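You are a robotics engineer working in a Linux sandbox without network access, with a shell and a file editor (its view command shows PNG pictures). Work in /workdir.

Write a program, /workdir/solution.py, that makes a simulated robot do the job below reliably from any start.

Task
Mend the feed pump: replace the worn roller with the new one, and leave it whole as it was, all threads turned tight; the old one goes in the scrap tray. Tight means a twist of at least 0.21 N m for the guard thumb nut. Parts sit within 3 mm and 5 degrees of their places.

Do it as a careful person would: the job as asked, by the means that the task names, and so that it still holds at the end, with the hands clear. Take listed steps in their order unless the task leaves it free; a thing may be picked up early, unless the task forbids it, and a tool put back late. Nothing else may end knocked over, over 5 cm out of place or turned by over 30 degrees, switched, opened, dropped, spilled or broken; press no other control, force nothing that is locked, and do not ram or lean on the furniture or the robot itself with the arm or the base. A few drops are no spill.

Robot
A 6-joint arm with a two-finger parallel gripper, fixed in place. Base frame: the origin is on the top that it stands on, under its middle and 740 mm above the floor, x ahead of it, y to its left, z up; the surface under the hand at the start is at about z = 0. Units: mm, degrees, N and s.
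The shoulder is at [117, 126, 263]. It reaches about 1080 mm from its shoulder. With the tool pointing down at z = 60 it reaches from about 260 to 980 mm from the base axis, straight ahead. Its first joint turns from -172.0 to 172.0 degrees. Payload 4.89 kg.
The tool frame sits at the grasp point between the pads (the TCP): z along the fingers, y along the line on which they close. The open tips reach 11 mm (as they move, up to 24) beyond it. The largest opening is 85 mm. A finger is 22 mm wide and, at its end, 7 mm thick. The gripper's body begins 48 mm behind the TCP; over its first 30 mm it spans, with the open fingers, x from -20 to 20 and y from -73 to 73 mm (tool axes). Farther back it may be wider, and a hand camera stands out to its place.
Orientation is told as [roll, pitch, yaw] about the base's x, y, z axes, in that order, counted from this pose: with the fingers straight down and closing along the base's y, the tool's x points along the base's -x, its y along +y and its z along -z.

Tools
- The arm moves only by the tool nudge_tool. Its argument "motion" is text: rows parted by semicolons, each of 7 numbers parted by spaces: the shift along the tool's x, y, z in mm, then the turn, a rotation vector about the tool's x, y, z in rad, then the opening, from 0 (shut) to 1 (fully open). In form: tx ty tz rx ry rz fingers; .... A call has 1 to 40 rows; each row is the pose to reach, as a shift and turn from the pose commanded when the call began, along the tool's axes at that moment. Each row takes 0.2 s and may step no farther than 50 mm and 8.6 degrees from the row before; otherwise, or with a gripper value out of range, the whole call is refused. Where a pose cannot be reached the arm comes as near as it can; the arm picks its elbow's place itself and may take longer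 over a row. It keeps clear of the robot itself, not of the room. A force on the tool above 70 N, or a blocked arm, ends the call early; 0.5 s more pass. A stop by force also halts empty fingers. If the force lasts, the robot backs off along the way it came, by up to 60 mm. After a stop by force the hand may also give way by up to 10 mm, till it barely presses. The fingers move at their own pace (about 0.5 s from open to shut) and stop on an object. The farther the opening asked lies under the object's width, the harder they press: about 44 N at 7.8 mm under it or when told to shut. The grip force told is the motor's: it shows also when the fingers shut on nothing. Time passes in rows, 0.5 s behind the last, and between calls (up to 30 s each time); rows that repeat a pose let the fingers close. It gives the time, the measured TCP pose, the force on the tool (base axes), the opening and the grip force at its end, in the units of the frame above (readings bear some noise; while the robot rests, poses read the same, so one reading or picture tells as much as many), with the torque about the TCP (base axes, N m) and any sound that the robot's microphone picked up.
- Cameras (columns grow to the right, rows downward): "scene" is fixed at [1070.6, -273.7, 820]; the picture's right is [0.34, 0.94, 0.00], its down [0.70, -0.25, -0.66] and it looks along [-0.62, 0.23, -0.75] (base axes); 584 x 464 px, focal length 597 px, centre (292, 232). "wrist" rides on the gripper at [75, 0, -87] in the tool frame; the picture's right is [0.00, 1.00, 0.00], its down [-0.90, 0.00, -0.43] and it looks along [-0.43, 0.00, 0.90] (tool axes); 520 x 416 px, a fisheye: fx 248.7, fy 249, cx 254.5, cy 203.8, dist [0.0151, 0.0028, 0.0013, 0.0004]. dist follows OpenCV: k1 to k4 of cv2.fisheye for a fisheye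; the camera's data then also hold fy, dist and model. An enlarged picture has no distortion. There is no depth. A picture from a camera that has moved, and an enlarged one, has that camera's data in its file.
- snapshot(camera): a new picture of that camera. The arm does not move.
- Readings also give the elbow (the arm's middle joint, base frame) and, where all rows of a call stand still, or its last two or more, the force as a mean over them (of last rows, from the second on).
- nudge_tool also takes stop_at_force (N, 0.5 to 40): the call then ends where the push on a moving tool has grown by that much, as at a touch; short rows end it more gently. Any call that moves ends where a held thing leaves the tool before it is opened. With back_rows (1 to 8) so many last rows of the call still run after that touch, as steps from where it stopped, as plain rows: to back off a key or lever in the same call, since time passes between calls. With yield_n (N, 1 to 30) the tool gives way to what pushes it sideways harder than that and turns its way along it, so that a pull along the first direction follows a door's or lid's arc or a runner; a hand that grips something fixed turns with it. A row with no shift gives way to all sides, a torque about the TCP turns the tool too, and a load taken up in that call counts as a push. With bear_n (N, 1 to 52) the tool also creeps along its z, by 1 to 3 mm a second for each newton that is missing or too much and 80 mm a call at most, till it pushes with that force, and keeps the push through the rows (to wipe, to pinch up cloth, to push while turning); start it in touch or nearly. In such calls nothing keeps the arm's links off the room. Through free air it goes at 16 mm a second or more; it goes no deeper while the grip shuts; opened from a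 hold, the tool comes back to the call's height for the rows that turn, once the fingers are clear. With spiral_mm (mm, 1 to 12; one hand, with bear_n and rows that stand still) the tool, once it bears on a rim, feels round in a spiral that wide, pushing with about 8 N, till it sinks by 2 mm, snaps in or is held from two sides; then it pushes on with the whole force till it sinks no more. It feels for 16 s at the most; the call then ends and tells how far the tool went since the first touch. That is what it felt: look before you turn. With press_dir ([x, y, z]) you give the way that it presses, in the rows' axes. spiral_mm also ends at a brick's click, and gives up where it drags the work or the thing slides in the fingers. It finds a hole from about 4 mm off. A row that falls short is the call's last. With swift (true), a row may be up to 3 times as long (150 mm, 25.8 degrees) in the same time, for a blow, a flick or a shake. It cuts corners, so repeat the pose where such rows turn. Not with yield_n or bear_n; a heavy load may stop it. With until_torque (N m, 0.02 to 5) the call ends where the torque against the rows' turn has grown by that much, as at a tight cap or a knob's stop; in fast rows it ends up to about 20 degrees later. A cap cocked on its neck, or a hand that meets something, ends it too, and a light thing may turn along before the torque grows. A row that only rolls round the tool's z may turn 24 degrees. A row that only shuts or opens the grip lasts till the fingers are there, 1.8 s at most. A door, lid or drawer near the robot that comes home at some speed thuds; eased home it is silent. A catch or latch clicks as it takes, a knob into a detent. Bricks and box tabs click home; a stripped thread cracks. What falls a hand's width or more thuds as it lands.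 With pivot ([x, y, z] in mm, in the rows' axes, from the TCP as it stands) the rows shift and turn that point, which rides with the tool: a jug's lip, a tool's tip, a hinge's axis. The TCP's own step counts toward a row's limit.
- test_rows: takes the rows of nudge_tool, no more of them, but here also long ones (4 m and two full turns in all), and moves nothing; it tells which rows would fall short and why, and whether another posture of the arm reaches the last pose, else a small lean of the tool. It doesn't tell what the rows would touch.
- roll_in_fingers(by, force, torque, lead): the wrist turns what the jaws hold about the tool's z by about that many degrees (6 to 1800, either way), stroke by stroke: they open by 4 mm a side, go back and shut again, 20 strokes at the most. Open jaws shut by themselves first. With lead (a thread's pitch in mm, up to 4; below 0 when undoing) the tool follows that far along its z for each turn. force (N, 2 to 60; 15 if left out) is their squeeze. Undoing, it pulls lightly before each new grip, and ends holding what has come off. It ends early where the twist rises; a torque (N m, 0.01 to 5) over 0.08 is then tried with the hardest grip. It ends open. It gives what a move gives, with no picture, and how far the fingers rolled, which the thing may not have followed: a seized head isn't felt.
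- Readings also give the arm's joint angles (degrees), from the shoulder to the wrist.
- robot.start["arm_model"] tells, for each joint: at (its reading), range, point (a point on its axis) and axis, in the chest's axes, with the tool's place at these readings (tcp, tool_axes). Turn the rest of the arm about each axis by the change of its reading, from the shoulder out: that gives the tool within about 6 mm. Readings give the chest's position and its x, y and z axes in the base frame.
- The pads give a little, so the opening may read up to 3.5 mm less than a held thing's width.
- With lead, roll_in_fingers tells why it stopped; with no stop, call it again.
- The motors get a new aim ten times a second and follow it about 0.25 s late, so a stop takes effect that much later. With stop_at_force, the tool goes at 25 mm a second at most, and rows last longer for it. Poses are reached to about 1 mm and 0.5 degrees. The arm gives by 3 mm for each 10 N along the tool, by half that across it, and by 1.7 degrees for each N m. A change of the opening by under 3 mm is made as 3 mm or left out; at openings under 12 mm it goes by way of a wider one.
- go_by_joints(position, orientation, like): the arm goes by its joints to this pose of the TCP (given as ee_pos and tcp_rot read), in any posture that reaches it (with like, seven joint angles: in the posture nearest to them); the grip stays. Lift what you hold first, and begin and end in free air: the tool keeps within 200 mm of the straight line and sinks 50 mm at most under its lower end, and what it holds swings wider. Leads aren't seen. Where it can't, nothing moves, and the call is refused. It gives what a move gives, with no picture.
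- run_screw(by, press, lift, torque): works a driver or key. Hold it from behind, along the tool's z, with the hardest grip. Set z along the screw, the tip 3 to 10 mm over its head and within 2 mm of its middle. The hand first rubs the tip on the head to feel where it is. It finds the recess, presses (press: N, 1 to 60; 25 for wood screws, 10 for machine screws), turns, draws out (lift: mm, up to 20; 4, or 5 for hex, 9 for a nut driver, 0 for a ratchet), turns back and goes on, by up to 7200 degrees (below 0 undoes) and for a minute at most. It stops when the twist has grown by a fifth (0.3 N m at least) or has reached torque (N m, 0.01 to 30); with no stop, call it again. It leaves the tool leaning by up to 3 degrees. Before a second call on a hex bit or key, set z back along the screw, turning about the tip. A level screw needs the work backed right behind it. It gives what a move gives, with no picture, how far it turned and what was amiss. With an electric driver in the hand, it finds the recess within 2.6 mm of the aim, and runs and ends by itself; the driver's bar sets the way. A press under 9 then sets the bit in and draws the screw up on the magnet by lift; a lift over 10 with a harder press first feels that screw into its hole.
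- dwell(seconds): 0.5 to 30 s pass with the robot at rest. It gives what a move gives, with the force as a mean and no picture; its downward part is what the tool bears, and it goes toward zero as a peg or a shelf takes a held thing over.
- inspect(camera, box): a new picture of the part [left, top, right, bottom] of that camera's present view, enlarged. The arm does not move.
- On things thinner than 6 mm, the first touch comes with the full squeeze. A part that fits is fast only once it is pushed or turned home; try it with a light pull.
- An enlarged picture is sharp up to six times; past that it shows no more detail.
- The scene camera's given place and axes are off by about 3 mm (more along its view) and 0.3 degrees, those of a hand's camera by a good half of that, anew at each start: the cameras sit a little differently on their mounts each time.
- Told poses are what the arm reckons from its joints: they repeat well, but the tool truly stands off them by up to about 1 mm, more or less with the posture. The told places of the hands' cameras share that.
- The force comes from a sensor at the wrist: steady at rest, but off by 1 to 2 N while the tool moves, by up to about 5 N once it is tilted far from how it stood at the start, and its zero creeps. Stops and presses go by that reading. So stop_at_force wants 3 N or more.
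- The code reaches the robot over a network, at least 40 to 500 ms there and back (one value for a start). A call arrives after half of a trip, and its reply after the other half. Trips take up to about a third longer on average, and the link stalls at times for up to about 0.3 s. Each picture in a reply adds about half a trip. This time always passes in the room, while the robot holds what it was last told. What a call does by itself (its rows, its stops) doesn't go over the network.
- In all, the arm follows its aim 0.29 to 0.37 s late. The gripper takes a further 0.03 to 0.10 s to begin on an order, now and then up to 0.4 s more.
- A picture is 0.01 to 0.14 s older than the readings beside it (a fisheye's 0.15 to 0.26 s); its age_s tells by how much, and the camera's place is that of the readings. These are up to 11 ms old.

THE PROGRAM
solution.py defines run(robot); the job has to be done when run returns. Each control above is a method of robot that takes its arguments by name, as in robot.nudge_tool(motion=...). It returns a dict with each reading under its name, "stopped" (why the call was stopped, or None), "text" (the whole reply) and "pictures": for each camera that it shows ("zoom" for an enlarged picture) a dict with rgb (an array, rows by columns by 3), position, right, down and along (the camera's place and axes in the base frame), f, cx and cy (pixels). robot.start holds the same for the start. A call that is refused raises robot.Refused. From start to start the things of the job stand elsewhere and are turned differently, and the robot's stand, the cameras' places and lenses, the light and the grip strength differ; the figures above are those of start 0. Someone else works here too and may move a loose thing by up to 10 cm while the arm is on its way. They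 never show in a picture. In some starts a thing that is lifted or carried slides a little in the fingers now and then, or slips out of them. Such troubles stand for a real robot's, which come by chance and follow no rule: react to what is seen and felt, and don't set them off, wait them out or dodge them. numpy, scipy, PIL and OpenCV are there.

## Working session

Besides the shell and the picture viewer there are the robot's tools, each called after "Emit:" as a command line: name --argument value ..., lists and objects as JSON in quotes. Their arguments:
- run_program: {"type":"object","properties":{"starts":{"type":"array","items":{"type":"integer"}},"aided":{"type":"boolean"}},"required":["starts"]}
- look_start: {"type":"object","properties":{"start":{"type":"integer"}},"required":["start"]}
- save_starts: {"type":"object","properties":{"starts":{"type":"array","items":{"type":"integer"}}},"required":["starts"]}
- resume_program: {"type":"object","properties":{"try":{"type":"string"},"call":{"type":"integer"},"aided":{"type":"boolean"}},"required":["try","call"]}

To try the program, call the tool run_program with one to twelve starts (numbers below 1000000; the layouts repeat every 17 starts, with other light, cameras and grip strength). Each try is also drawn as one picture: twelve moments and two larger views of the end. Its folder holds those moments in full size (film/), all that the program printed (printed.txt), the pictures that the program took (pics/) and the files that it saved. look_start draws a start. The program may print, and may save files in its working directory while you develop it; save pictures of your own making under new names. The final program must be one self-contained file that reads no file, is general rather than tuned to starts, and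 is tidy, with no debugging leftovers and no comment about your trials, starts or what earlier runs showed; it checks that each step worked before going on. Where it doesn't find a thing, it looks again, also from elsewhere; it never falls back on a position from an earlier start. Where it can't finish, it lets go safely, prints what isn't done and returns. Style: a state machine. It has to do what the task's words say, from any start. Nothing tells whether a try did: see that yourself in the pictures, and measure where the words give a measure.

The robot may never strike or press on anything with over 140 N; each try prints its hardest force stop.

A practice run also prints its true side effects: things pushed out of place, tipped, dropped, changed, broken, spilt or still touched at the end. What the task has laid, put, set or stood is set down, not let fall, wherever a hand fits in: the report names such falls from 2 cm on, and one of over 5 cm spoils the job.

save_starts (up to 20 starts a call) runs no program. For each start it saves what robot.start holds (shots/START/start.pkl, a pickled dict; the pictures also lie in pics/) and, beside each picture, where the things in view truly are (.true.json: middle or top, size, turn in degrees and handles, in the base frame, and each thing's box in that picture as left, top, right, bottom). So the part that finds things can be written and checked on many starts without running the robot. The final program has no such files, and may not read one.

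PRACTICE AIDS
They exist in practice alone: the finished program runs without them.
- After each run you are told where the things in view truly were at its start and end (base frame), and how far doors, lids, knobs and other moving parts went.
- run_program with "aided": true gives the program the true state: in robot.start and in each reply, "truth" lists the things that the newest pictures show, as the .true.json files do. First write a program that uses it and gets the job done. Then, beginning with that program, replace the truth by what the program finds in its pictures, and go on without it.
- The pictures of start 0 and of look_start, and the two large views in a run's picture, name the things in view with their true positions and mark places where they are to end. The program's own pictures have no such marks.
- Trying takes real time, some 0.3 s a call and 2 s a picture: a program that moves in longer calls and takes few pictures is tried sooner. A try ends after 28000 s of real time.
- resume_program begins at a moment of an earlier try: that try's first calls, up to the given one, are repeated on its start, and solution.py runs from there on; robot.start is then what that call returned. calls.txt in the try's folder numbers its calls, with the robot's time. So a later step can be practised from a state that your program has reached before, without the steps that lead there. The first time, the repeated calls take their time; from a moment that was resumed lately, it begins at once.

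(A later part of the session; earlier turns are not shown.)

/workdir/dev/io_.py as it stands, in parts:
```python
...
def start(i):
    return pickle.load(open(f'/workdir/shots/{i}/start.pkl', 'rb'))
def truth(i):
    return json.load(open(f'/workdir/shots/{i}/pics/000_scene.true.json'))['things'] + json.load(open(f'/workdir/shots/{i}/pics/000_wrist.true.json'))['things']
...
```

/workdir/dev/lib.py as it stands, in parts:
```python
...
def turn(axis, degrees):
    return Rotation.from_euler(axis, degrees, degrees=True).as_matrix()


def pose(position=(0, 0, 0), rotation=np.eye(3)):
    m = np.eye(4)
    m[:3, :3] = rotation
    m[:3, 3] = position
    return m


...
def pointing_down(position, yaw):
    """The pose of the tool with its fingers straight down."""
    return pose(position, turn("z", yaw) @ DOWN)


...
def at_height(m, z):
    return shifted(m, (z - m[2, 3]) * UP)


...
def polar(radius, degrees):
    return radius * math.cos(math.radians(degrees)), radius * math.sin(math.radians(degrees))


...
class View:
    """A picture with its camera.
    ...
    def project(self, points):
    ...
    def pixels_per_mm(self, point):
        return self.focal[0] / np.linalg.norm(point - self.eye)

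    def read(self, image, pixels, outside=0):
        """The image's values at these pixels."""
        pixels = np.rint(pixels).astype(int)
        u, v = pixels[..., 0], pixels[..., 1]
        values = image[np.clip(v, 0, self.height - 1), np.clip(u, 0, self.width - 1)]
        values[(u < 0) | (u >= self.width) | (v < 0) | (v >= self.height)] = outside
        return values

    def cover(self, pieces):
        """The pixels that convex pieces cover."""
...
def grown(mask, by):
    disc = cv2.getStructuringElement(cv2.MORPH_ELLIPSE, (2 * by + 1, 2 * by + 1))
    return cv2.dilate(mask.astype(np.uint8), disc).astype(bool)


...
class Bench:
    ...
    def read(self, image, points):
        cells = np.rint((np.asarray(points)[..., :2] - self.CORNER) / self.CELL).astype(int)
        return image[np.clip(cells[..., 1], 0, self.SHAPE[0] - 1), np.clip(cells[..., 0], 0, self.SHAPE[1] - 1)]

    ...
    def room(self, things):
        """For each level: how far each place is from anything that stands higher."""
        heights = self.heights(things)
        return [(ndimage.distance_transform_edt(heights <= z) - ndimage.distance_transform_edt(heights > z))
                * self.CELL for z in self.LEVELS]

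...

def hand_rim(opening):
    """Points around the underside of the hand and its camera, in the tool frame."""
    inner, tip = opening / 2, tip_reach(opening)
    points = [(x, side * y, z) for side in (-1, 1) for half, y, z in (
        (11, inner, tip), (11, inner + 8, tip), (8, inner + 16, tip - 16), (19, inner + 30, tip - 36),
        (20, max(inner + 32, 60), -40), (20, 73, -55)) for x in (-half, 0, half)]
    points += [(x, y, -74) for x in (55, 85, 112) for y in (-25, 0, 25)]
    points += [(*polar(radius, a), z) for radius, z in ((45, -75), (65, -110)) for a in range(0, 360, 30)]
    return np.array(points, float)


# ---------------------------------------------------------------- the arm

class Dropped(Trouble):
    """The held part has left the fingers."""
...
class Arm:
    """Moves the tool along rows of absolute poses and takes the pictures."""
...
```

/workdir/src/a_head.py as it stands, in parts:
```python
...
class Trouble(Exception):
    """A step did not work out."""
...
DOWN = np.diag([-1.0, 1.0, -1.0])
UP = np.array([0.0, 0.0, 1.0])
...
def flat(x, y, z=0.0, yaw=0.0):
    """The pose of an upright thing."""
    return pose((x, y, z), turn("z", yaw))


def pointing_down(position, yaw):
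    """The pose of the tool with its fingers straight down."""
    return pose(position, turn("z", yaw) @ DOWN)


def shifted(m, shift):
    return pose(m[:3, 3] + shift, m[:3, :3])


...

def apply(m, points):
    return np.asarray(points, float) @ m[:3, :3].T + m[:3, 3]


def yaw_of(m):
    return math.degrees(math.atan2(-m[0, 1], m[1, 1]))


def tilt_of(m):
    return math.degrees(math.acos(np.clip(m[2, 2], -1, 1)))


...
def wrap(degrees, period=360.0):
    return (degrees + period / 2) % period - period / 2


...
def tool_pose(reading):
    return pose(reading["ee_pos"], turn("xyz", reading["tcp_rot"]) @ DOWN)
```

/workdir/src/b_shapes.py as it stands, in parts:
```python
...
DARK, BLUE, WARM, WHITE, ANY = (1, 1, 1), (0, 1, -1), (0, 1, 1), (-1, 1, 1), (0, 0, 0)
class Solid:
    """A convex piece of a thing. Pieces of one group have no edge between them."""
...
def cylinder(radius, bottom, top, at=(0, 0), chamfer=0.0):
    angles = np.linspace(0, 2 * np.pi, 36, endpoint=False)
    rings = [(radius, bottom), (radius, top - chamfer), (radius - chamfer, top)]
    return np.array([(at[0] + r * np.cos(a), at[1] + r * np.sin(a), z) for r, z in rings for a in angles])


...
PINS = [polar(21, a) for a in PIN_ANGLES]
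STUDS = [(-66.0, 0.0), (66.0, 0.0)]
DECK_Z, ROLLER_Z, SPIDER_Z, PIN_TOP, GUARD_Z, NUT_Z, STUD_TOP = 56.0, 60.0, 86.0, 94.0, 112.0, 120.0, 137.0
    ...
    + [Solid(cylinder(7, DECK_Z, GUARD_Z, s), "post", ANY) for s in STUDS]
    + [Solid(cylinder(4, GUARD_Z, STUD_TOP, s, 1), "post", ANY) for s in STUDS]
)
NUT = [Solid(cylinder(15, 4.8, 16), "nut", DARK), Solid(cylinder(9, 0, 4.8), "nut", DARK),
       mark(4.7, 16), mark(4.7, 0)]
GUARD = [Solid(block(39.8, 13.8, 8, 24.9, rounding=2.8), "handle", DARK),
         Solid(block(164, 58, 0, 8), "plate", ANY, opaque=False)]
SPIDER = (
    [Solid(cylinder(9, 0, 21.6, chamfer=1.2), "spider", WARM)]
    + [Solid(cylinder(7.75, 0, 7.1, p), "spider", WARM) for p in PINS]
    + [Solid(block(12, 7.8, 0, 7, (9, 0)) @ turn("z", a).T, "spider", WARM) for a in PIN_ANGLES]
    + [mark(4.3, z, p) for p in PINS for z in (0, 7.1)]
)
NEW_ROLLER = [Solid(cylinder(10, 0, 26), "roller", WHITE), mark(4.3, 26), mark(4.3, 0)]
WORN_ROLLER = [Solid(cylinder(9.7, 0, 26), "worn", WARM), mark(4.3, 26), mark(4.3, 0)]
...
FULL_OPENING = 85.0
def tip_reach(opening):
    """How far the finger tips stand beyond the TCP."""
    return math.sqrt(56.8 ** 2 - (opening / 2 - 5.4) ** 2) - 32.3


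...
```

Emit:
run_program --starts '[0]' --aided true

```text
start 0: the program ran to its end; ended at 12 s after 74 calls; force stops 0; side effects: none; picture: runs/010_start0/film.png
truly, at the start (base frame, mm): feed pump drive middle [472.0, -46.0, 69.0], turned 53.0 degrees; roller middle [455.0, -33.0, 73.0], turned 53.0 degrees; roller middle [469.0, -66.0, 73.0], turned 53.0 degrees; roller middle [219.0, -200.0, 13.0], turned 17.0 degrees; rotor spider middle [467.0, -42.0, 97.0], turned 53.0 degrees; rotor guard middle [472.0, -46.0, 125.0], turned 53.0 degrees; guard thumb nut middle [432.0, -98.0, 128.0], turned 53.0 degrees; guard thumb nut middle [512.0, 7.0, 128.0], turned 53.0 degrees; worn roller middle [491.0, -38.0, 73.0], turned 53.0 degrees; scrap tray inside top [721.0, 2.0, 4.0], turned -151.0 degrees; feed pump leaflet middle [558.0, 235.0, 133.0], turned 13.0 degrees; scrap tray middle [721.0, 2.0, 15.0], turned -151.0 degrees
truly, at the end (base frame, mm): feed pump drive middle [472.0, -46.0, 69.0], turned 53.0 degrees; roller middle [455.0, -33.0, 73.0], turned 53.0 degrees; roller middle [469.0, -66.0, 73.0], turned 53.0 degrees; roller middle [219.0, -200.0, 13.0], turned 17.0 degrees; rotor spider middle [467.0, -42.0, 97.0], turned 53.0 degrees; rotor guard middle [472.0, -46.0, 125.0], turned 53.0 degrees; guard thumb nut middle [432.0, -98.0, 128.0], turned 53.0 degrees; guard thumb nut middle [512.0, 7.0, 128.0], turned 53.0 degrees; worn roller middle [491.0, -38.0, 73.0], turned 53.0 degrees; scrap tray inside top [721.0, 2.0, 4.0], turned -151.0 degrees; feed pump leaflet middle [558.0, 235.0, 133.0], turned 13.0 degrees; scrap tray middle [721.0, 2.0, 15.0], turned -151.0 degrees
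-100) 90 would fall short: row 2 (row 2: the arm would meet the robot's body; short by 129.0 mm and 0.0 degrees; another posture of the arm reaches the last pose)
(260, -100) 120 would fall short: row 1, 2 (row 1: joint 6 at its end (1 is at the shoulder); short by 12.0 mm and 5.0 degrees; another posture of the arm reaches the last pose)
(260, -100) 150 would fall short: row 1, 2 (row 1: joint 6 at its end (1 is at the shoulder); short by 51.0 mm and 27.0 degrees; another posture of the arm reaches the last pose)
(260, -100) 180 would fall short: row 2 (row 2: the arm would meet the robot's body; short by 129.0 mm and 0.0 degrees; another posture of the arm reaches the last pose)
(450, -150) 0 -60 would fall short: row 2, 3 (row 2: the arm would meet the robot's body; short by 0.0 mm and 15.0 degrees; no clear posture reaches the last pose from here; it does with the tool turned by [-7.0, 0.0, -13.0] degrees about the base 
(450, -150) 0 30 every row is in reach
(450, -150) 0 60 every row is in reach
(450, -150) 90 -60 every row is in reach
(450, -150) 90 30 every row is in reach
(450, -150) 90 60 every row is in reach
(450, -150) -90 -60 every row is in reach
(450, -150) -90 30 every row is in reach
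(450, -150) -90 60 every row is in reach
(450, -150) 180 -60 every row is in reach
(450, -150) 180 30 every row is in reach
(450, -150) 180 60 would fall short: row 2, 3 (row 2: the arm would meet the robot's body; short by 0.0 mm and 16.0 degrees; no clear posture reaches the last pose from here; it does with the tool turned by [-5.0, -11.0, -9.0] degrees about the base
(600, -150) 0 -60 every row is in reach
(600, -150) 0 30 every row is in reach
(600, -150) 0 60 every row is in reach
(600, -150) 90 -60 every row is in reach
(600, -150) 90 30 every row is in reach
(600, -150) 90 60 would fall short: row 3 (row 3: the arm would meet the robot's body; short by 166.0 mm and 3.0 degrees; no clear posture reaches the last pose from here; it does with the tool turned by [0.0, -7.0, 13.0] degrees about the base axe
(600, -150) -90 -60 would fall short: row 3 (row 3: the arm would meet the robot's body; short by 166.0 mm and 3.0 degrees; no clear posture reaches the last pose from here; it does with the tool turned by [0.0, 7.0, -13.0] degrees about the base axe
(600, -150) -90 30 every row is in reach
(600, -150) -90 60 every row is in reach
(600, -150) 180 -60 every row is in reach
(600, -150) 180 30 every row is in reach
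(600, -150) 180 60 every row is in reach
```

```bash
cd /workdir; head -2 runs/010_start0/printed.txt | cut -c1-700; sed -n '3,50p' runs/010_start0/printed.txt | sed 's/would fall short: //; s/another posture of the arm reaches the last pose/OTHER/; s/the arm would meet the robot.s body/BODY/' | cut -c1-110
```

```text
{'stopped': None, 'text': 'every row is in reach', 'every row is in reach': '', 'truth': [{'name': 'feed pump drive', 'centre': [472.0, -46.0, 69.0], 'size': [190.0, 140.0, 137.0], 'yaw': 53.0, 'tilt': 0, 'foot_top_z': [0.0, 137.0]}, {'name': 'roller', 'centre': [455.0, -33.0, 73.0], 'size': [20.0, 20.0, 26.0], 'yaw': 53.0, 'tilt': 0, 'foot_top_z': [60.0, 86.0]}, {'name': 'roller', 'centre': [469.0, -66.0, 73.0], 'size': [20.0, 20.0, 26.0], 'yaw': 53.0, 'tilt': 0, 'foot_top_z': [60.0, 86.0]}, {'name': 'roller', 'centre': [219.0, -200.0, 13.0], 'size': [20.0, 20.0, 26.0], 'yaw': 17.0, 'tilt': 0, 'foot_top_z': [0.0, 26.0]}, {'name': 'rotor spider', 'centre': [467.0, -42.0, 97.0], 'size': [52.0
{'stopped': None, 'text': "would fall short: row 2 (row 2: the arm would meet the robot's body; short by 53.0 mm and 0.0 degrees; no clear posture reaches the last pose from here; it does with the tool turned by [4.0, -14.0, 0.0] degrees about the base axes)", 'would fall short': "row 2 (row 2: the arm would meet the robot's body; short by 53.0 mm and 0.0 degrees; no clear posture reaches the last pose from here; it does with the tool turned by [4.0, -14.0, 0.0] degrees about the base axes)", 'truth': [{'name': 'feed pump drive', 'centre': [472.0, -46.0, 69.0], 'size': [190.0, 140.0, 137.0], 'yaw': 53.0, 'tilt': 0, 'foot_top_z': [0.0, 137.0]}, {'name': 'roller', 'centre': [455.0, -33.0, 73.0
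(330, 5) -150 row 2 (row 2: BODY; short by 60.0 mm and 0.0 degrees; no clear posture reaches the last pose fro
(330, 5) -120 row 2 (row 2: BODY; short by 60.0 mm and 0.0 degrees; no clear posture reaches the last pose fro
(330, 5) -90 row 2 (row 2: BODY; short by 60.0 mm and 0.0 degrees; no clear posture reaches the last pose from
(330, 5) -60 row 2 (row 2: BODY; short by 60.0 mm and 0.0 degrees; no clear posture reaches the last pose from
(330, 5) -30 row 2 (row 2: BODY; short by 60.0 mm and 0.0 degrees; no clear posture reaches the last pose from
(330, 5) 0 row 2 (row 2: BODY; short by 60.0 mm and 0.0 degrees; no clear posture reaches the last pose from h
(330, 5) 30 row 2 (row 2: BODY; short by 60.0 mm and 0.0 degrees; no clear posture reaches the last pose from 
(330, 5) 60 row 2 (row 2: BODY; short by 60.0 mm and 0.0 degrees; no clear posture reaches the last pose from 
(330, 5) 90 row 2 (row 2: BODY; short by 60.0 mm and 0.0 degrees; no clear posture reaches the last pose from 
(330, 5) 120 row 2 (row 2: BODY; short by 60.0 mm and 0.0 degrees; no clear posture reaches the last pose from
(330, 5) 150 row 1, 2 (row 1: joint 6 at its end (1 is at the shoulder); short by 4.0 mm and 3.0 degrees; OTHE
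(330, 5) 180 row 2 (row 2: BODY; short by 60.0 mm and 0.0 degrees; no clear posture reaches the last pose from
(219, -200) -150 row 2 (row 2: BODY; short by 94.0 mm and 0.0 degrees; no clear posture reaches the last pose 
(219, -200) -120 row 2 (row 2: BODY; short by 94.0 mm and 0.0 degrees; no clear posture reaches the last pose 
(219, -200) -90 row 2 (row 2: BODY; short by 94.0 mm and 0.0 degrees; no clear posture reaches the last pose f
(219, -200) -60 row 2 (row 2: BODY; short by 94.0 mm and 0.0 degrees; no clear posture reaches the last pose f
(219, -200) -30 row 2 (row 2: BODY; short by 94.0 mm and 0.0 degrees; no clear posture reaches the last pose f
(219, -200) 0 row 2 (row 2: BODY; short by 94.0 mm and 0.0 degrees; no clear posture reaches the last pose fro
(219, -200) 30 row 2 (row 2: BODY; short by 94.0 mm and 0.0 degrees; no clear posture reaches the last pose fr
(219, -200) 60 row 2 (row 2: BODY; short by 94.0 mm and 0.0 degrees; no clear posture reaches the last pose fr
(219, -200) 90 row 2 (row 2: BODY; short by 94.0 mm and 0.0 degrees; no clear posture reaches the last pose fr
(219, -200) 120 row 1, 2 (row 1: joint 6 at its end (1 is at the shoulder); short by 50.0 mm and 17.0 degrees;
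(219, -200) 150 row 1, 2 (row 1: joint 6 at its end (1 is at the shoulder); short by 90.0 mm and 38.0 degrees;
(219, -200) 180 row 2 (row 2: BODY; short by 94.0 mm and 0.0 degrees; no clear posture reaches the last pose f
(370, 0) -150 every row is in reach
(370, 0) -120 every row is in reach
(370, 0) -90 every row is in reach
(370, 0) -60 every row is in reach
(370, 0) -30 every row is in reach
(370, 0) 0 every row is in reach
(370, 0) 30 every row is in reach
(370, 0) 60 every row is in reach
(370, 0) 90 every row is in reach
(370, 0) 120 every row is in reach
(370, 0) 150 every row is in reach
(370, 0) 180 every row is in reach
(260, -100) -150 row 2 (row 2: BODY; short by 129.0 mm and 0.0 degrees; OTHER)
(260, -100) -120 row 2 (row 2: BODY; short by 129.0 mm and 0.0 degrees; OTHER)
(260, -100) -90 row 2 (row 2: BODY; short by 129.0 mm and 0.0 degrees; OTHER)
(260, -100) -60 row 2 (row 2: BODY; short by 163.0 mm and 0.0 degrees; no clear posture reaches the last pose 
(260, -100) -30 row 2 (row 2: BODY; short by 129.0 mm and 0.0 degrees; OTHER)
(260, -100) 0 row 2 (row 2: BODY; short by 129.0 mm and 0.0 degrees; OTHER)
(260, -100) 30 row 2 (row 2: BODY; short by 129.0 mm and 0.0 degrees; OTHER)
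(260, -100) 60 row 2 (row 2: BODY; short by 129.0 mm and 0.0 degrees; OTHER)
(260, -100) 90 row 2 (row 2: BODY; short by 129.0 mm and 0.0 degrees; OTHER)
(260, -100) 120 row 1, 2 (row 1: joint 6 at its end (1 is at the shoulder); short by 12.0 mm and 5.0 degrees; 
(260, -100) 150 row 1, 2 (row 1: joint 6 at its end (1 is at the shoulder); short by 51.0 mm and 27.0 degrees;
(260, -100) 180 row 2 (row 2: BODY; short by 129.0 mm and 0.0 degrees; OTHER)
```

```bash
cd /workdir; python - <<'E'
import sys; sys.path.insert(0,'dev')
from io_ import *
import math
for i in range(17):
    T=truth(i); out={}
    for t in T:
        if 'centre' not in t: continue
        k='new' if t['name']=='roller' and t['centre'][2]<20 else t['name'].split()[-1] if t['name'] in('feed pump drive','scrap tray') else None
        if k: out[k]=(round(math.hypot(*t['centre'][:2])),round(math.degrees(math.atan2(t['centre'][1],t['centre'][0]))))
    nuts=sorted({round(math.hypot(*t['centre'][:2])) for t in T if 'nut' in t['name']})
    print(i,out,nuts)
E
cat dev/lib.py > solution.py; cat >> solution.py <<'E'

def run(robot):
    arm = Arm(robot)
    def test(poses):
        lines = []
        for m in poses:
            move = np.linalg.inv(arm.aim) @ m
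            vector = Rotation.from_matrix(move[:3, :3]).as_rotvec()
            lines.append(" ".join("%.5f" % v for v in (*move[:3, 3], *vector, 0.4)))
        return "would fall short" not in robot.test_rows(motion="; ".join(lines))["text"]
    for z in (26, 100, 150, 190):
      for r in range(180, 380, 20):
        row = ''
        for tilt in (0, 10, 20, 30, 40, 50):
            m = pointing_down((*polar(r, -30), z), -30) @ pose(rotation=turn('y', tilt))
            row += 'o' if test([at_height(m, 300), m]) else '.'
        print('z', z, 'r', r, row)
    for z in (26, 150, 190, 380):
        print('far z', z, ''.join('o' if test([pointing_down((*polar(r, -30), z), -30)]) else '.' for r in range(800, 1020, 20)))
    print(robot.start['arm_model'])
E
```

```text
0 {'drive': (474, -6), 'new': (297, -42), 'tray': (721, 0)} [443, 512]
1 {'drive': (571, -29), 'new': (584, -48)} [510, 632]
2 {'drive': (590, -15), 'new': (328, -6)} [566, 620]
3 {'drive': (458, -26), 'new': (561, -12)} [397, 519]
4 {'drive': (497, -18), 'new': (298, -24)} [440, 558]
5 {'drive': (541, -16), 'new': (424, -40), 'tray': (775, -4)} [486, 598]
6 {'drive': (612, -34), 'new': (505, -47), 'tray': (842, -40)} [547, 679]
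7 {'drive': (617, -18), 'new': (359, -29)} [591, 649]
8 {'drive': (655, -22), 'new': (400, -52)} [592, 718]
9 {'drive': (513, -19), 'new': (355, -41)} [455, 573]
10 {'drive': (523, -48), 'new': (421, -32)} [459, 588]
11 {'drive': (551, -7), 'new': (344, -22)} [505, 601]
12 {'drive': (625, -15), 'new': (482, -19)} [560, 690]
13 {'drive': (558, -9), 'new': (328, 12)} [496, 620]
14 {'drive': (440, -7), 'new': (475, 8), 'tray': (684, -9)} [374, 507]
15 {'drive': (586, -22), 'new': (495, -47), 'tray': (832, -18)} [520, 651]
16 {'drive': (442, 0), 'new': (301, -28), 'tray': (732, -2)} [378, 506]
```

Emit:
run_program --starts '[0]'

```text
start 0: the program ran to its end; ended at 46 s after 284 calls; force stops 0; side effects: none; picture: runs/011_start0/film.png
truly, at the start (base frame, mm): feed pump drive middle [472.0, -46.0, 69.0], turned 53.0 degrees; roller middle [455.0, -33.0, 73.0], turned 53.0 degrees; roller middle [469.0, -66.0, 73.0], turned 53.0 degrees; roller middle [219.0, -200.0, 13.0], turned 17.0 degrees; rotor spider middle [467.0, -42.0, 97.0], turned 53.0 degrees; rotor guard middle [472.0, -46.0, 125.0], turned 53.0 degrees; guard thumb nut middle [432.0, -98.0, 128.0], turned 53.0 degrees; guard thumb nut middle [512.0, 7.0, 128.0], turned 53.0 degrees; worn roller middle [491.0, -38.0, 73.0], turned 53.0 degrees; scrap tray inside top [721.0, 2.0, 4.0], turned -151.0 degrees; feed pump leaflet middle [558.0, 235.0, 133.0], turned 13.0 degrees; scrap tray middle [721.0, 2.0, 15.0], turned -151.0 degrees
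truly, at the end (base frame, mm): feed pump drive middle [472.0, -46.0, 69.0], turned 53.0 degrees; roller middle [455.0, -33.0, 73.0], turned 53.0 degrees; roller middle [469.0, -66.0, 73.0], turned 53.0 degrees; roller middle [219.0, -200.0, 13.0], turned 17.0 degrees; rotor spider middle [467.0, -42.0, 97.0], turned 53.0 degrees; rotor guard middle [472.0, -46.0, 125.0], turned 53.0 degrees; guard thumb nut middle [432.0, -98.0, 128.0], turned 53.0 degrees; guard thumb nut middle [512.0, 7.0, 128.0], turned 53.0 degrees; worn roller middle [491.0, -38.0, 73.0], turned 53.0 degrees; scrap tray inside top [721.0, 2.0, 4.0], turned -151.0 degrees; feed pump leaflet middle [558.0, 235.0, 133.0], turned 13.0 degrees; scrap tray middle [721.0, 2.0, 15.0], turned -151.0 degrees
z 26 r 180 ......
z 26 r 200 ......
z 26 r 220 ...ooo
z 26 r 240 ...ooo
z 26 r 260 ..oooo
z 26 r 280 ..oooo
z 26 r 300 .ooooo
z 26 r 320 .ooooo
z 26 r 340 oooooo
z 26 r 360 oooooo
z 100 r 180 ......
z 100 r 200 ......
z 100 r 220 ...ooo
z 100 r 240 ..oooo
z 100 r 260 ..oooo
z 100 r 280 .ooooo
z 100 r 300 .ooooo
z 100 r 320 oooooo
z 100 r 340 oooooo
z 100 r 360 oooooo
z 150 r 180 ....oo
z 150 r 200 ...ooo
z 150 r 220 ..oooo
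z 150 r 240 .ooooo
z 150 r 260 .ooooo
z 150 r 280 oooooo
z 150 r 300 oooooo
z 150 r 320 oooooo
z 150 r 340 oooooo
z 150 r 360 oooooo
z 190 r 180 ....oo
z 190 r 200 ...ooo
z 190 r 220 ..oooo
z 190 r 240 .ooooo
z 190 r 260 oooooo
z 190 r 280 oooooo
z 190 r 300 oooooo
z 190 r 320 oooooo
z 190 r 340 oooooo
z 190 r 360 oooooo
far z 26 oooooooooo.
far z 150 ooooooooo..
far z 190 ooooooooo..
far z 380 oooooo.....
{'at': [-24.27, -11.71, 0.0, 111.76, 100.19, 89.97, -24.14], 'range': [[-170.0, 170.0], [-95.0, 112.0], [0.0, 0.0], [2.0, 164.0], [-66.0, 273.0], [-170.0, 170.0], [-175.0, 175.0]], 'point': [[60.0, 0.0, 0.0], [116.7, 125.8, 0.0], [116.7, 125.8, 0.0], [-15.7, 41.8, 416.2], [336.1, -116.8, 347.8], [388.3, -1.1, 347.8], [479.7, -42.2, 248.0]], 'axis': [[0.0, 0.0, 1.0], [0.4111, 0.9116, 0.0], [0.0, 0.0, 0.0], [0.4111, 0.9116, 0.0], [-0.4111, -0.9116, 0.0], [-0.9116, 0.4111, -0.0025], [0.0025, -0.0005, -1.0]], 'slides': [False, False, False, False, False, False, False], 'tcp': [480.1, -42.3, 106.0], 'tool_axes': [[-1.0, 0.0024, -0.0025], [0.0024, 1.0, -0.0005], [0.0025, -0.0005, -1.0]]}
```

```bash
cd /workdir; python - <<'E'
s=open('src/a_head.py').read()
s=s.replace('''def pointing_down(position, yaw):
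    """The pose of the tool with its fingers straight down."""
    return pose(position, turn("z", yaw) @ DOWN)
''','''def pointing_down(position, yaw, lean=0.0):
    """The pose of the tool with its fingers down; a positive lean raises its camera."""
    return pose(position, turn("z", yaw) @ DOWN @ turn("y", lean))
''')
s=s.replace('''def apply(m, points):
    return np.asarray(points, float) @ m[:3, :3].T + m[:3, 3]
''','''def apply(m, points):
    """Points of a thing at a pose, or at each of several poses."""
    points = np.asarray(points, float)
    if m.ndim == 3:
        return points @ m[:, :3, :3].transpose(0, 2, 1) + m[:, None, :3, 3]
    return points @ m[:3, :3].T + m[:3, 3]
''')
open('src/a_head.py','w').write(s)

s=open('src/b_shapes.py').read()
s=s.replace('''    + [Solid(cylinder(4, GUARD_Z, STUD_TOP, s, 1), "post", ANY) for s in STUDS]
''','''    + [Solid(cylinder(4, GUARD_Z, STUD_TOP, s, 1), "post", ANY) for s in STUDS]
    + [Solid(cylinder(3, ROLLER_Z, PIN_TOP, p, 1), "pin") for p in PINS]
''')
s+='''

def hand_rim(opening):
    """Points around the underside of the hand and its camera, in the tool frame."""
    inner, tip = opening / 2, tip_reach(opening)
    points = [(x, side * y, z) for side in (-1, 1) for half, y, z in (
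        (11, inner, tip), (11, inner + 8, tip), (11, inner + 8, tip - 18), (8, inner + 16, tip - 16),
        (19, inner + 8, tip - 36), (19, inner + 19, tip - 36), (19, inner + 30, tip - 36),
        (20, max(inner + 32, 60), -40), (20, 73, -55)) for x in (-half, 0, half)]
    points += [(x, y, -46) for x in (-22, 22) for y in (-30, -10, 10, 30)]
    points += [(x, y, -74) for x in (55, 85, 112) for y in (-25, 0, 25)]
    points += [(*polar(radius, a), z) for radius, z in ((45, -75), (55, -120)) for a in range(0, 360, 30)]
    return np.array(points, float)
'''
open('src/b_shapes.py','w').write(s)
E
cat > src/d_things.py <<'E'
# ---------------------------------------------------------------- the things

LEANS = (-34.0, 62.0)  # how far the tool can lean near the bench: camera down, camera up


class Thing:
    """Something on the bench: its shape, how to spot it, and where it was last seen."""

    def __init__(self, name, solids, colour, area, period):
        self.name, self.solids, self.colour, self.area = name, solids, colour, area
        self.period = period  # it looks the same when turned this far; 0 for round things
        self.pose = None
        self.points = np.vstack([s.points for s in solids])
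        self.points = self.points[ConvexHull(self.points).vertices]
        self.radius = float(np.hypot(self.points[:, 0], self.points[:, 1]).max())
        self.height = float(self.points[:, 2].max())

    def pieces(self, m=None):
        return [apply(self.pose if m is None else m, s.points) for s in self.solids]

    def lowest(self, m):
        return float(apply(m, self.points)[:, 2].min())


class Part(Thing):
    """A thing that is taken off the pump or put on it."""

    def __init__(self, name, solids, colour, area, period, *, width, grip, yaws, depth, travel, rights, seat=None):
        super().__init__(name, solids, colour, area, period)
        self.width = width  # between the fingers
        self.grip = grip  # the heights between which the fingers can take it
        self.yaws = yaws  # of the tool on it
        self.grip_height = self.height - depth + tip_reach(width)  # of the TCP over its foot, in a plain hold
        self.travel = travel  # how far the pins or studs reach over its foot
        self.rights = rights  # the tilt from which it falls back on its foot
        self.seat = seat  # its pose in the pump's frame
        self.fitted = True
        self.opening = width + 14

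    def plain_holds(self, yaws=None):
        """Tool poses, in the part's frame, from straight above."""
        return np.array([pointing_down((0, 0, self.grip_height), yaw) for yaw in yaws or self.yaws])

    def leaning_holds(self):
        """Tool poses, in the part's frame, that lean about the line on which the fingers close."""
        rim, holds = hand_rim(self.width), []
        for lean in range(-180, 180, 6):
            for aside, deep in ((0, 9), (0, 6), (4, 5), (-4, 5), (0, 3), (6, 2), (-6, 2)):
                hold = pointing_down((0, 0, sum(self.grip) / 2), 0, lean)
                hold = hold @ pose((aside, 0, deep - tip_reach(self.width)))
                points = apply(hold, rim)
                near = points[np.hypot(points[:, 0], points[:, 1]) < self.radius + 3]
                rest = self.rest(hold)
                if rest and (self.radius < self.width or near[:, 2].min(initial=99) > self.grip[0] + 1):
                    holds.append((hold, min(deep, 11 - abs(aside)) * 2 - abs(rest[0]) / 2))
        return (np.array([flat(0, 0, 0, yaw) @ hold for hold, _ in holds for yaw in self.yaws]),
                np.repeat([worth for _, worth in holds], len(self.yaws)))

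    def rest(self, hold):
        """How to set the part down from a hold: its tilt, and the tool's pose with the part at the origin."""
        hold = flat(0, 0, 0, -yaw_of(hold)) @ hold
        tilts = sorted(range(-self.rights, self.rights + 1, 5), key=abs) + [-90, 90] * (self.period == 0)
        for tilt in tilts:
            tilted = pose(rotation=turn("y", tilt))
            tool = shifted(tilted @ hold, -self.lowest(tilted) * UP)
            lean = math.degrees(math.atan2(tool[2, 0], -tool[2, 2]))
            if LEANS[0] <= lean <= LEANS[1] and apply(tool, hand_rim(self.width))[:, 2].min() > 1.5:
                return tilt, tool
        return None

    def underside(self, m):
        """Points along the rim of its footprint and across it, just over the bench."""
        points = apply(m, self.points)[:, :2]
        rim = points[ConvexHull(points).vertices]
        rim = np.vstack([rim, rim[:1]])
        way = np.concatenate([[0], np.cumsum(np.linalg.norm(np.diff(rim, axis=0), axis=1))])
        marks = np.linspace(0, way[-1], max(12, int(way[-1] / 12)), endpoint=False)
        rim = np.column_stack([np.interp(marks, way, rim[:, 0]), np.interp(marks, way, rim[:, 1]), 0 * marks + 2])
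        return np.vstack([rim, (rim[::3] + rim.mean(axis=0)) / 2])


def make_parts():
    any_way = tuple(range(0, 360, 15))
    nuts = [Part("thumb nut %d" % (k + 1), NUT, "dark", (300, 1500), 0, width=29, grip=(5, 16), yaws=any_way,
                 depth=13, travel=STUD_TOP - NUT_Z, rights=15, seat=flat(*stud, NUT_Z))
            for k, stud in enumerate(STUDS)]
    guard = Part("guard", GUARD, "dark", (250, 1500), 180, width=14, grip=(8, 25), yaws=(0, 180),
                 depth=14, travel=STUD_TOP - GUARD_Z, rights=40, seat=flat(0, 0, GUARD_Z))
    spider = Part("spider", SPIDER, "red", (450, 2200), 120, width=18, grip=(7, 22), yaws=(-90, 30, 150),
                  depth=11.5, travel=PIN_TOP - SPIDER_Z, rights=45, seat=flat(0, 0, SPIDER_Z))
    worn, new = (Part(name, solids, colour, (120, 1100), 0, width=20, grip=(0, 26), yaws=any_way,
                      depth=12, travel=PIN_TOP - ROLLER_Z, rights=10)
                 for name, solids, colour in (("worn roller", WORN_ROLLER, "brown"),
                                              ("new roller", NEW_ROLLER, "white")))
    new.fitted = False
    return nuts, guard, spider, worn, new


# ---------------------------------------------------------------- the bench

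class Bench:
    """A map of the bench from above: where the mat is bare, and how high things stand."""

    CELL = 3.0
    CORNER = np.array([-150.0, -1050.0])
    SHAPE = (700, 420)
    TALL = 300.0

    def __init__(self):
        rows, columns = np.indices(self.SHAPE)
        self.places = self.CORNER + self.CELL * np.stack([columns, rows], axis=2)
        self.bare = np.zeros(self.SHAPE, bool)
        self.taken = np.zeros(self.SHAPE, bool)

    @classmethod
    def cells(cls, points):
        cells = np.rint((np.asarray(points)[..., :2] - cls.CORNER) / cls.CELL).astype(int)
        return np.clip(cells[..., 1], 0, cls.SHAPE[0] - 1), np.clip(cells[..., 0], 0, cls.SHAPE[1] - 1)

    @classmethod
    def distance(cls, mask):
        """How far each place is from a region; negative inside it."""
        outside, inside = (cv2.distanceTransform(m.astype(np.uint8), cv2.DIST_L2, 5) for m in (~mask, mask))
        return (np.minimum(outside, 999) - np.minimum(inside, 999)) * cls.CELL

    def pixels(self, view, z):
        return view.project(np.dstack([self.places, np.full(self.SHAPE, z)]))

    def footprint(self, points):
        corners = cv2.convexHull(np.column_stack(self.cells(points)[::-1]).astype(np.int32))
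        return cv2.fillConvexPoly(np.zeros(self.SHAPE, np.uint8), corners, 1).astype(bool)

    @staticmethod
    def covered(view, things):
        pieces = [piece for thing in things for piece in thing.pieces()]
        return grown(view.cover(pieces), 2 if view.on_hand else 5)

    def observe(self, views, things, around=None):
        """Enter what these views show, over all the bench or only around one place."""
        bare, other = np.zeros(self.SHAPE, bool), np.zeros(self.SHAPE, bool)
        for view in views:
            mat, pixels = view.colours()["mat"], self.pixels(view, 0)
            bare |= view.read(mat, pixels)
            other |= view.read(view.clear & ~mat & ~self.covered(view, things), pixels)
        if around is None:
            self.bare, self.taken = bare, other & ~bare
        else:
            seen = (bare | other) & (np.linalg.norm(self.places - around[:2], axis=2) < 110)
            self.bare[seen], self.taken[seen] = bare[seen], ~bare[seen]

    def top(self):
        """The bench top: the hull of the mat that was seen."""
        pieces, count = ndimage.label(ndimage.binary_opening(self.bare, iterations=3))
        if not count:
            raise Trouble("the bench is not in view")
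        sizes = np.bincount(pieces.ravel())[1:]
        return self.footprint(self.places[np.isin(pieces, 1 + np.flatnonzero(sizes > 0.2 * sizes.max()))])

    def blobs(self, view, thing, known, z):
        """Places (x, y, yaw) that show a patch of a thing's colour and size, with mat around it."""
        colours, pixels = view.colours(), self.pixels(view, z)
        hidden = self.covered(view, known) | ~view.clear
        patch = view.read(colours[thing.colour] & ~hidden, pixels)
        mat, hidden = view.read(colours["mat"], pixels), view.read(hidden, pixels, outside=True)
        labels, _ = ndimage.label(ndimage.binary_closing(patch, iterations=1 + int(thing.radius > 100)))
        found = []
        for k, box in enumerate(ndimage.find_objects(labels), 1):
            box = tuple(slice(max(s.start - 8, 0), s.stop + 8) for s in box)
            blob = labels[box] == k
            if not thing.area[0] <= blob.sum() * self.CELL ** 2 <= thing.area[1]:
                continue
            filled = ndimage.binary_fill_holes(blob)
            ring = grown(filled, 7) & ~grown(filled, 2) & ~hidden[box]
            share = mat[box][ring].sum() / (ring.sum() + 1)
            if share > 0.35 or thing.name == "guard":
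                (x, y), _, yaw = cv2.minAreaRect(self.places[box][blob].astype(np.float32))
                found.append((share, (x, y, yaw)))
        return [place for _, place in sorted(found, reverse=True)]

    def heights(self, things):
        """How high things stand on the bench; whatever is big and unknown counts as tall."""
        strange = ndimage.binary_opening(self.taken & ndimage.binary_erosion(self.top(), iterations=4))
        labels, _ = ndimage.label(strange)
        heights = np.where(np.bincount(labels.ravel())[labels] * self.CELL ** 2 > 3000, self.TALL, 30.0) * strange
        heights[np.linalg.norm(self.places, axis=2) < 180] = 100
        for thing in things:
            for piece in thing.pieces():
                heights = np.maximum(heights, self.footprint(piece) * piece[:, 2].max())
        return heights


class Room:
    """How far each place is from anything that stands higher than some level."""

    def __init__(self, heights):
        self.heights = np.rint(heights)
        self.levels = np.unique(self.heights)
        self.maps = np.array([Bench.distance(self.heights > z) for z in self.levels])

    def beside(self, points):
        """The least room beside a body's points (... x n x 3); negative where it would not fit."""
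        level = np.searchsorted(self.levels, points[..., 2] - 1, side="right") - 1
        return np.where(level < 0, -99, self.maps[(level, *Bench.cells(points))]).min(axis=-1)


E
cat > src/e_arm.py <<'E'
# ---------------------------------------------------------------- the arm

class Dropped(Trouble):
    """The held part has left the fingers."""


WRIST_LIMIT = 162.0
ROWS_PER_CALL = 40


class Arm:
    """Moves the tool along rows of absolute poses and takes the pictures."""

    def __init__(self, robot):
        self.robot, self.reading = robot, robot.start
        self.aim = self.tool
        self.opening = min(self.width, FULL_OPENING)
        self.mount = np.zeros(6)
        picture = robot.start["pictures"]["wrist"]
        self.socket = apply(np.linalg.inv(self.tool), picture["position"])
        self.lens = View(picture, robot.start, self.socket)
        model = robot.start["arm_model"]
        self.foot = np.add(robot.start["chest position"], model["point"][0])[:2]
        self.sidestep = float(np.dot(model["axis"][1], np.subtract(model["tcp"], model["point"][0])))
        self.wrist_zero = self.wrist - self.swing(self.tool) + yaw_of(self.tool)

    @property
    def tool(self):
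        return tool_pose(self.reading)

    @property
    def wrist(self):
        return self.reading["joint angles"][-1]

    @property
    def twist(self):
        return self.reading["ft_torque"][2]

    @property
    def width(self):
        return self.reading["gripper_width"]

    # ---- what a pose, or each of several, asks of the arm

    def swing(self, m):
        """The angle of the first joint."""
        out = m[..., :2, 3] - 240 * m[..., :2, 2] - self.foot
        aside = np.clip(self.sidestep / np.linalg.norm(out, axis=-1), -1, 1)
        return np.degrees(np.arctan2(out[..., 1], out[..., 0]) - np.arcsin(aside))

    def wrist_at(self, m):
        """The angle of the last joint."""
        return wrap(self.swing(m) - np.degrees(np.arctan2(-m[..., 0, 1], m[..., 1, 1])) + self.wrist_zero)

    def strain(self, m):
        """A cost that grows as the arm folds up tightly or has to turn its wrist far."""
        out = np.linalg.norm(m[..., :2, 3] - 200 * m[..., :2, 2] - self.foot, axis=-1)
        wrist = self.wrist_at(m)
        return (np.maximum(305 - 0.4 * np.maximum(m[..., 2, 3] - 30, 0) - out, 0) * 4 + np.maximum(out - 800, 0) / 2
                + np.abs(wrist - self.wrist) / 50 + np.maximum(np.abs(wrist) - WRIST_LIMIT, 0) * 10)

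    def wrist_room(self, room, m):
        """The room beside the housings of the wrist's joints."""
        angle = np.radians(self.swing(m))
        across = np.stack([-np.sin(angle), np.cos(angle), 0 * angle], axis=-1)
        link = np.cross(across, m[..., :3, 2])
        second = m[..., :3, 3] - 242 * m[..., :3, 2]
        first = second + 100 * link / np.linalg.norm(link, axis=-1, keepdims=True)
        return room.beside(np.stack([second, first, first - 127 * across], axis=-2) - 55 * UP) - 50

    def with_wrist(self, m, angle):
        """The same place, with the last joint at this angle."""
        return pose(m[:3, 3], turn("z", self.wrist_at(m) - angle) @ m[:3, :3])

    # ---- ways

    def spin(self, a, b):
        """The turn about the vertical from one pose to another, the way that the last joint can go."""
        short = wrap(yaw_of(b) - yaw_of(a))
        return short + 360 * round((self.wrist_at(a) - self.wrist_at(b) - short) / 360)

    def leg(self, a, b, step=48.0, spin=None, roll=23.0):
        """Poses along the straight way from a to b."""
        spin = self.spin(a, b) if spin is None else spin
        way = b[:3, 3] - a[:3, 3]
        lean = Rotation.from_matrix(a[:3, :3].T @ turn("z", -spin) @ b[:3, :3]).as_rotvec()
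        leaning = math.degrees(np.linalg.norm(lean))
        rolls_only = leaning < 0.01 and np.linalg.norm(way[:2]) < 0.01 and abs(way[2]) < 2 and tilt_of(a) > 179.99
        count = max(1, math.ceil(np.linalg.norm(way) / step),
                    math.ceil(abs(spin) / roll if rolls_only else (abs(spin) + leaning) / 8.4))
        return [pose(a[:3, 3] + way * t, turn("z", spin * t) @ a[:3, :3] @ Rotation.from_rotvec(lean * t).as_matrix())
                for t in np.arange(1, count + 1) / count]

    def route(self, target, height):
        """Poses that go up to a height, across and down to the target."""
        poses = [self.aim]
        if poses[-1][2, 3] < height - 1:
            poses += self.leg(poses[-1], at_height(poses[-1], height), spin=0)
            poses += poses[-1:]
        over = at_height(target, max(height, target[2, 3]))
        spin = self.spin(poses[-1], over)
        on_the_way = 8.0 * max(1, math.ceil(np.linalg.norm(over[:3, 3] - poses[-1][:3, 3]) / 48))
        if abs(spin) > on_the_way + 20 and tilt_of(poses[-1]) > 178:
            level = pointing_down(poses[-1][:3, 3], yaw_of(poses[-1]))
            first = math.copysign(abs(spin) - on_the_way, spin)
            if abs(self.wrist_at(level) - first) < WRIST_LIMIT:
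                poses += self.leg(poses[-1], level, spin=0)
                poses += self.leg(level, pointing_down(level[:3, 3], yaw_of(level) + first), spin=first)
        poses += self.leg(poses[-1], over)
        if target[2, 3] < over[2, 3] - 1:
            poses += poses[-1:] + self.leg(over, target, spin=0)
        return poses[1:]

    def motion(self, rows):
        """Rows of (pose, opening) as the text that the robot takes."""
        lines, last = [], np.zeros(3)
        for m, opening in rows:
            move = np.linalg.inv(self.aim) @ m
            vector = Rotation.from_matrix(move[:3, :3]).as_rotvec()
            if np.linalg.norm(vector - last) > math.pi:
                vector *= 1 - 2 * math.pi / np.linalg.norm(vector)
            last = vector
            lines.append(" ".join("%.5f" % v for v in (*move[:3, 3], *vector, opening / FULL_OPENING)))
        return "; ".join(lines)

    def reaches(self, poses):
        """Tell, without moving, whether the arm can go through these poses."""
        rows = [(m, self.opening) for m in poses[::-math.ceil(len(poses) / ROWS_PER_CALL)][::-1]]
        return "fall short" not in self.robot.test_rows(motion=self.motion(rows))["text"]

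    # ---- moving

    def follow(self, rows, **options):
        """Run rows of (pose, opening); tell why they were stopped, if they were."""
        for first in range(0, len(rows), ROWS_PER_CALL):
            batch = rows[first:first + ROWS_PER_CALL]
            self.reading = self.robot.nudge_tool(motion=self.motion(batch), **options)
            stopped = self.reading["stopped"] or ("out of reach" if "out of reach" in self.reading["text"] else None)
            if stopped:
                self._stopped_on(batch, stopped)
                return stopped
            self.aim, self.opening = batch[-1]
        return None

    def _stopped_on(self, batch, reason):
        """Work out the pose that is commanded after a stop."""
        way = batch[-1][0][:3, 3] - self.aim[:3, 3]
        if "on the row's line" in reason and np.linalg.norm(way) > 0.1:
            way /= np.linalg.norm(way)
            self.aim = shifted(self.aim, way * np.dot(self.tool[:3, 3] - self.aim[:3, 3], way))
        else:
            self.aim = self.tool
        self.opening = min(batch[::-1], key=lambda row: np.abs(row[0] - self.aim).sum())[1]

    def check_grip(self, stopped=None):
        if self.opening == 0 and stopped and "as much as was asked" not in stopped:
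            self.grip(0)
        if self.opening == 0 and self.width < 4:
            raise Dropped("the fingers are empty")

    def through(self, poses, opening=None):
        """Move through free air; it is trouble if the arm does not get there."""
        opening = self.opening if opening is None else opening
        stopped = self.follow([(m, opening) for m in poses + poses[-1:]])
        self.check_grip(stopped)
        if stopped:
            raise Trouble("the arm did not get there (%s)" % stopped)

    def move(self, target, opening=None):
        self.through(self.leg(self.aim, target), opening)

    def settle(self, target):
        """Go to a pose close by, and take out most of what the joints' play leaves of the error."""
        self.move(target)
        error = (target[:3, 3] - self.tool[:3, 3]) * (1, 1, 0)
        if np.linalg.norm(error) > 0.8:
            self.move(shifted(self.aim, 0.6 * error))

    def feel(self, shift, force, step=5.0):
        """Go straight on till the push has grown by this force; tell whether it did."""
        rows = [(m, self.opening) for m in self.leg(self.aim, shifted(self.aim, shift), step, spin=0)]
        stopped = self.follow(rows, stop_at_force=force)
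        self.check_grip(stopped)
        return bool(stopped)

    def grip(self, opening):
        self.follow([(self.aim, opening)])
        self.opening = opening

    # ---- pictures

    def snapshot(self):
        reply = self.robot.snapshot(camera="wrist")
        return View(reply["pictures"]["wrist"], self.reading, self.socket, self.mount)

    def close_up(self, points, margin):
        """An enlarged picture of these points from the hand camera."""
        lens = self.lens
        points = apply(lens.tool @ np.linalg.inv(self.tool), points)
        pixels = lens.project(points)
        low, high = pixels.min(axis=0), pixels.max(axis=0)
        half = np.clip((high - low).max() / 2 + margin * lens.pixels_per_mm(points.mean(axis=0)), 45, 150)
        middle = np.clip((low + high) / 2, half, (lens.width - half, lens.height - half))
        reply = self.robot.inspect(camera="wrist", box=[int(v) for v in (*(middle - half), *(middle + half))])
        return View(reply["pictures"]["zoom"], self.reading, self.socket, self.mount)


E
```

```text
(no output)
```

```bash
cd /workdir; wc -l src/*.py; tail -20 src/b_shapes.py; tail -5 src/e_arm.py; grep -c "class Room" src/d_things.py
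```

```text
   86 src/a_head.py
  122 src/b_shapes.py
  265 src/c_view.py
  205 src/d_things.py
  207 src/e_arm.py
  481 src/f_job.py
 1366 total
                             block(38, 26, -85, -70, (0, 17))])
        link = np.vstack([block(30, 26, tip - 50, tip - 34, (0, inner + 20)),
                          block(30, 30, -75, -45, (0, inner / 2 + 44))])
        pieces += [p * (1, side, 1) for p in (pad, back, knuckle, link)]
    return pieces




def hand_rim(opening):
    """Points around the underside of the hand and its camera, in the tool frame."""
    inner, tip = opening / 2, tip_reach(opening)
    points = [(x, side * y, z) for side in (-1, 1) for half, y, z in (
        (11, inner, tip), (11, inner + 8, tip), (11, inner + 8, tip - 18), (8, inner + 16, tip - 16),
        (19, inner + 8, tip - 36), (19, inner + 19, tip - 36), (19, inner + 30, tip - 36),
        (20, max(inner + 32, 60), -40), (20, 73, -55)) for x in (-half, 0, half)]
    points += [(x, y, -46) for x in (-22, 22) for y in (-30, -10, 10, 30)]
    points += [(x, y, -74) for x in (55, 85, 112) for y in (-25, 0, 25)]
    points += [(*polar(radius, a), z) for radius, z in ((45, -75), (55, -120)) for a in range(0, 360, 30)]
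    return np.array(points, float)
        middle = np.clip((low + high) / 2, half, (lens.width - half, lens.height - half))
        reply = self.robot.inspect(camera="wrist", box=[int(v) for v in (*(middle - half), *(middle + half))])
        return View(reply["pictures"]["zoom"], self.reading, self.socket, self.mount)


1
```

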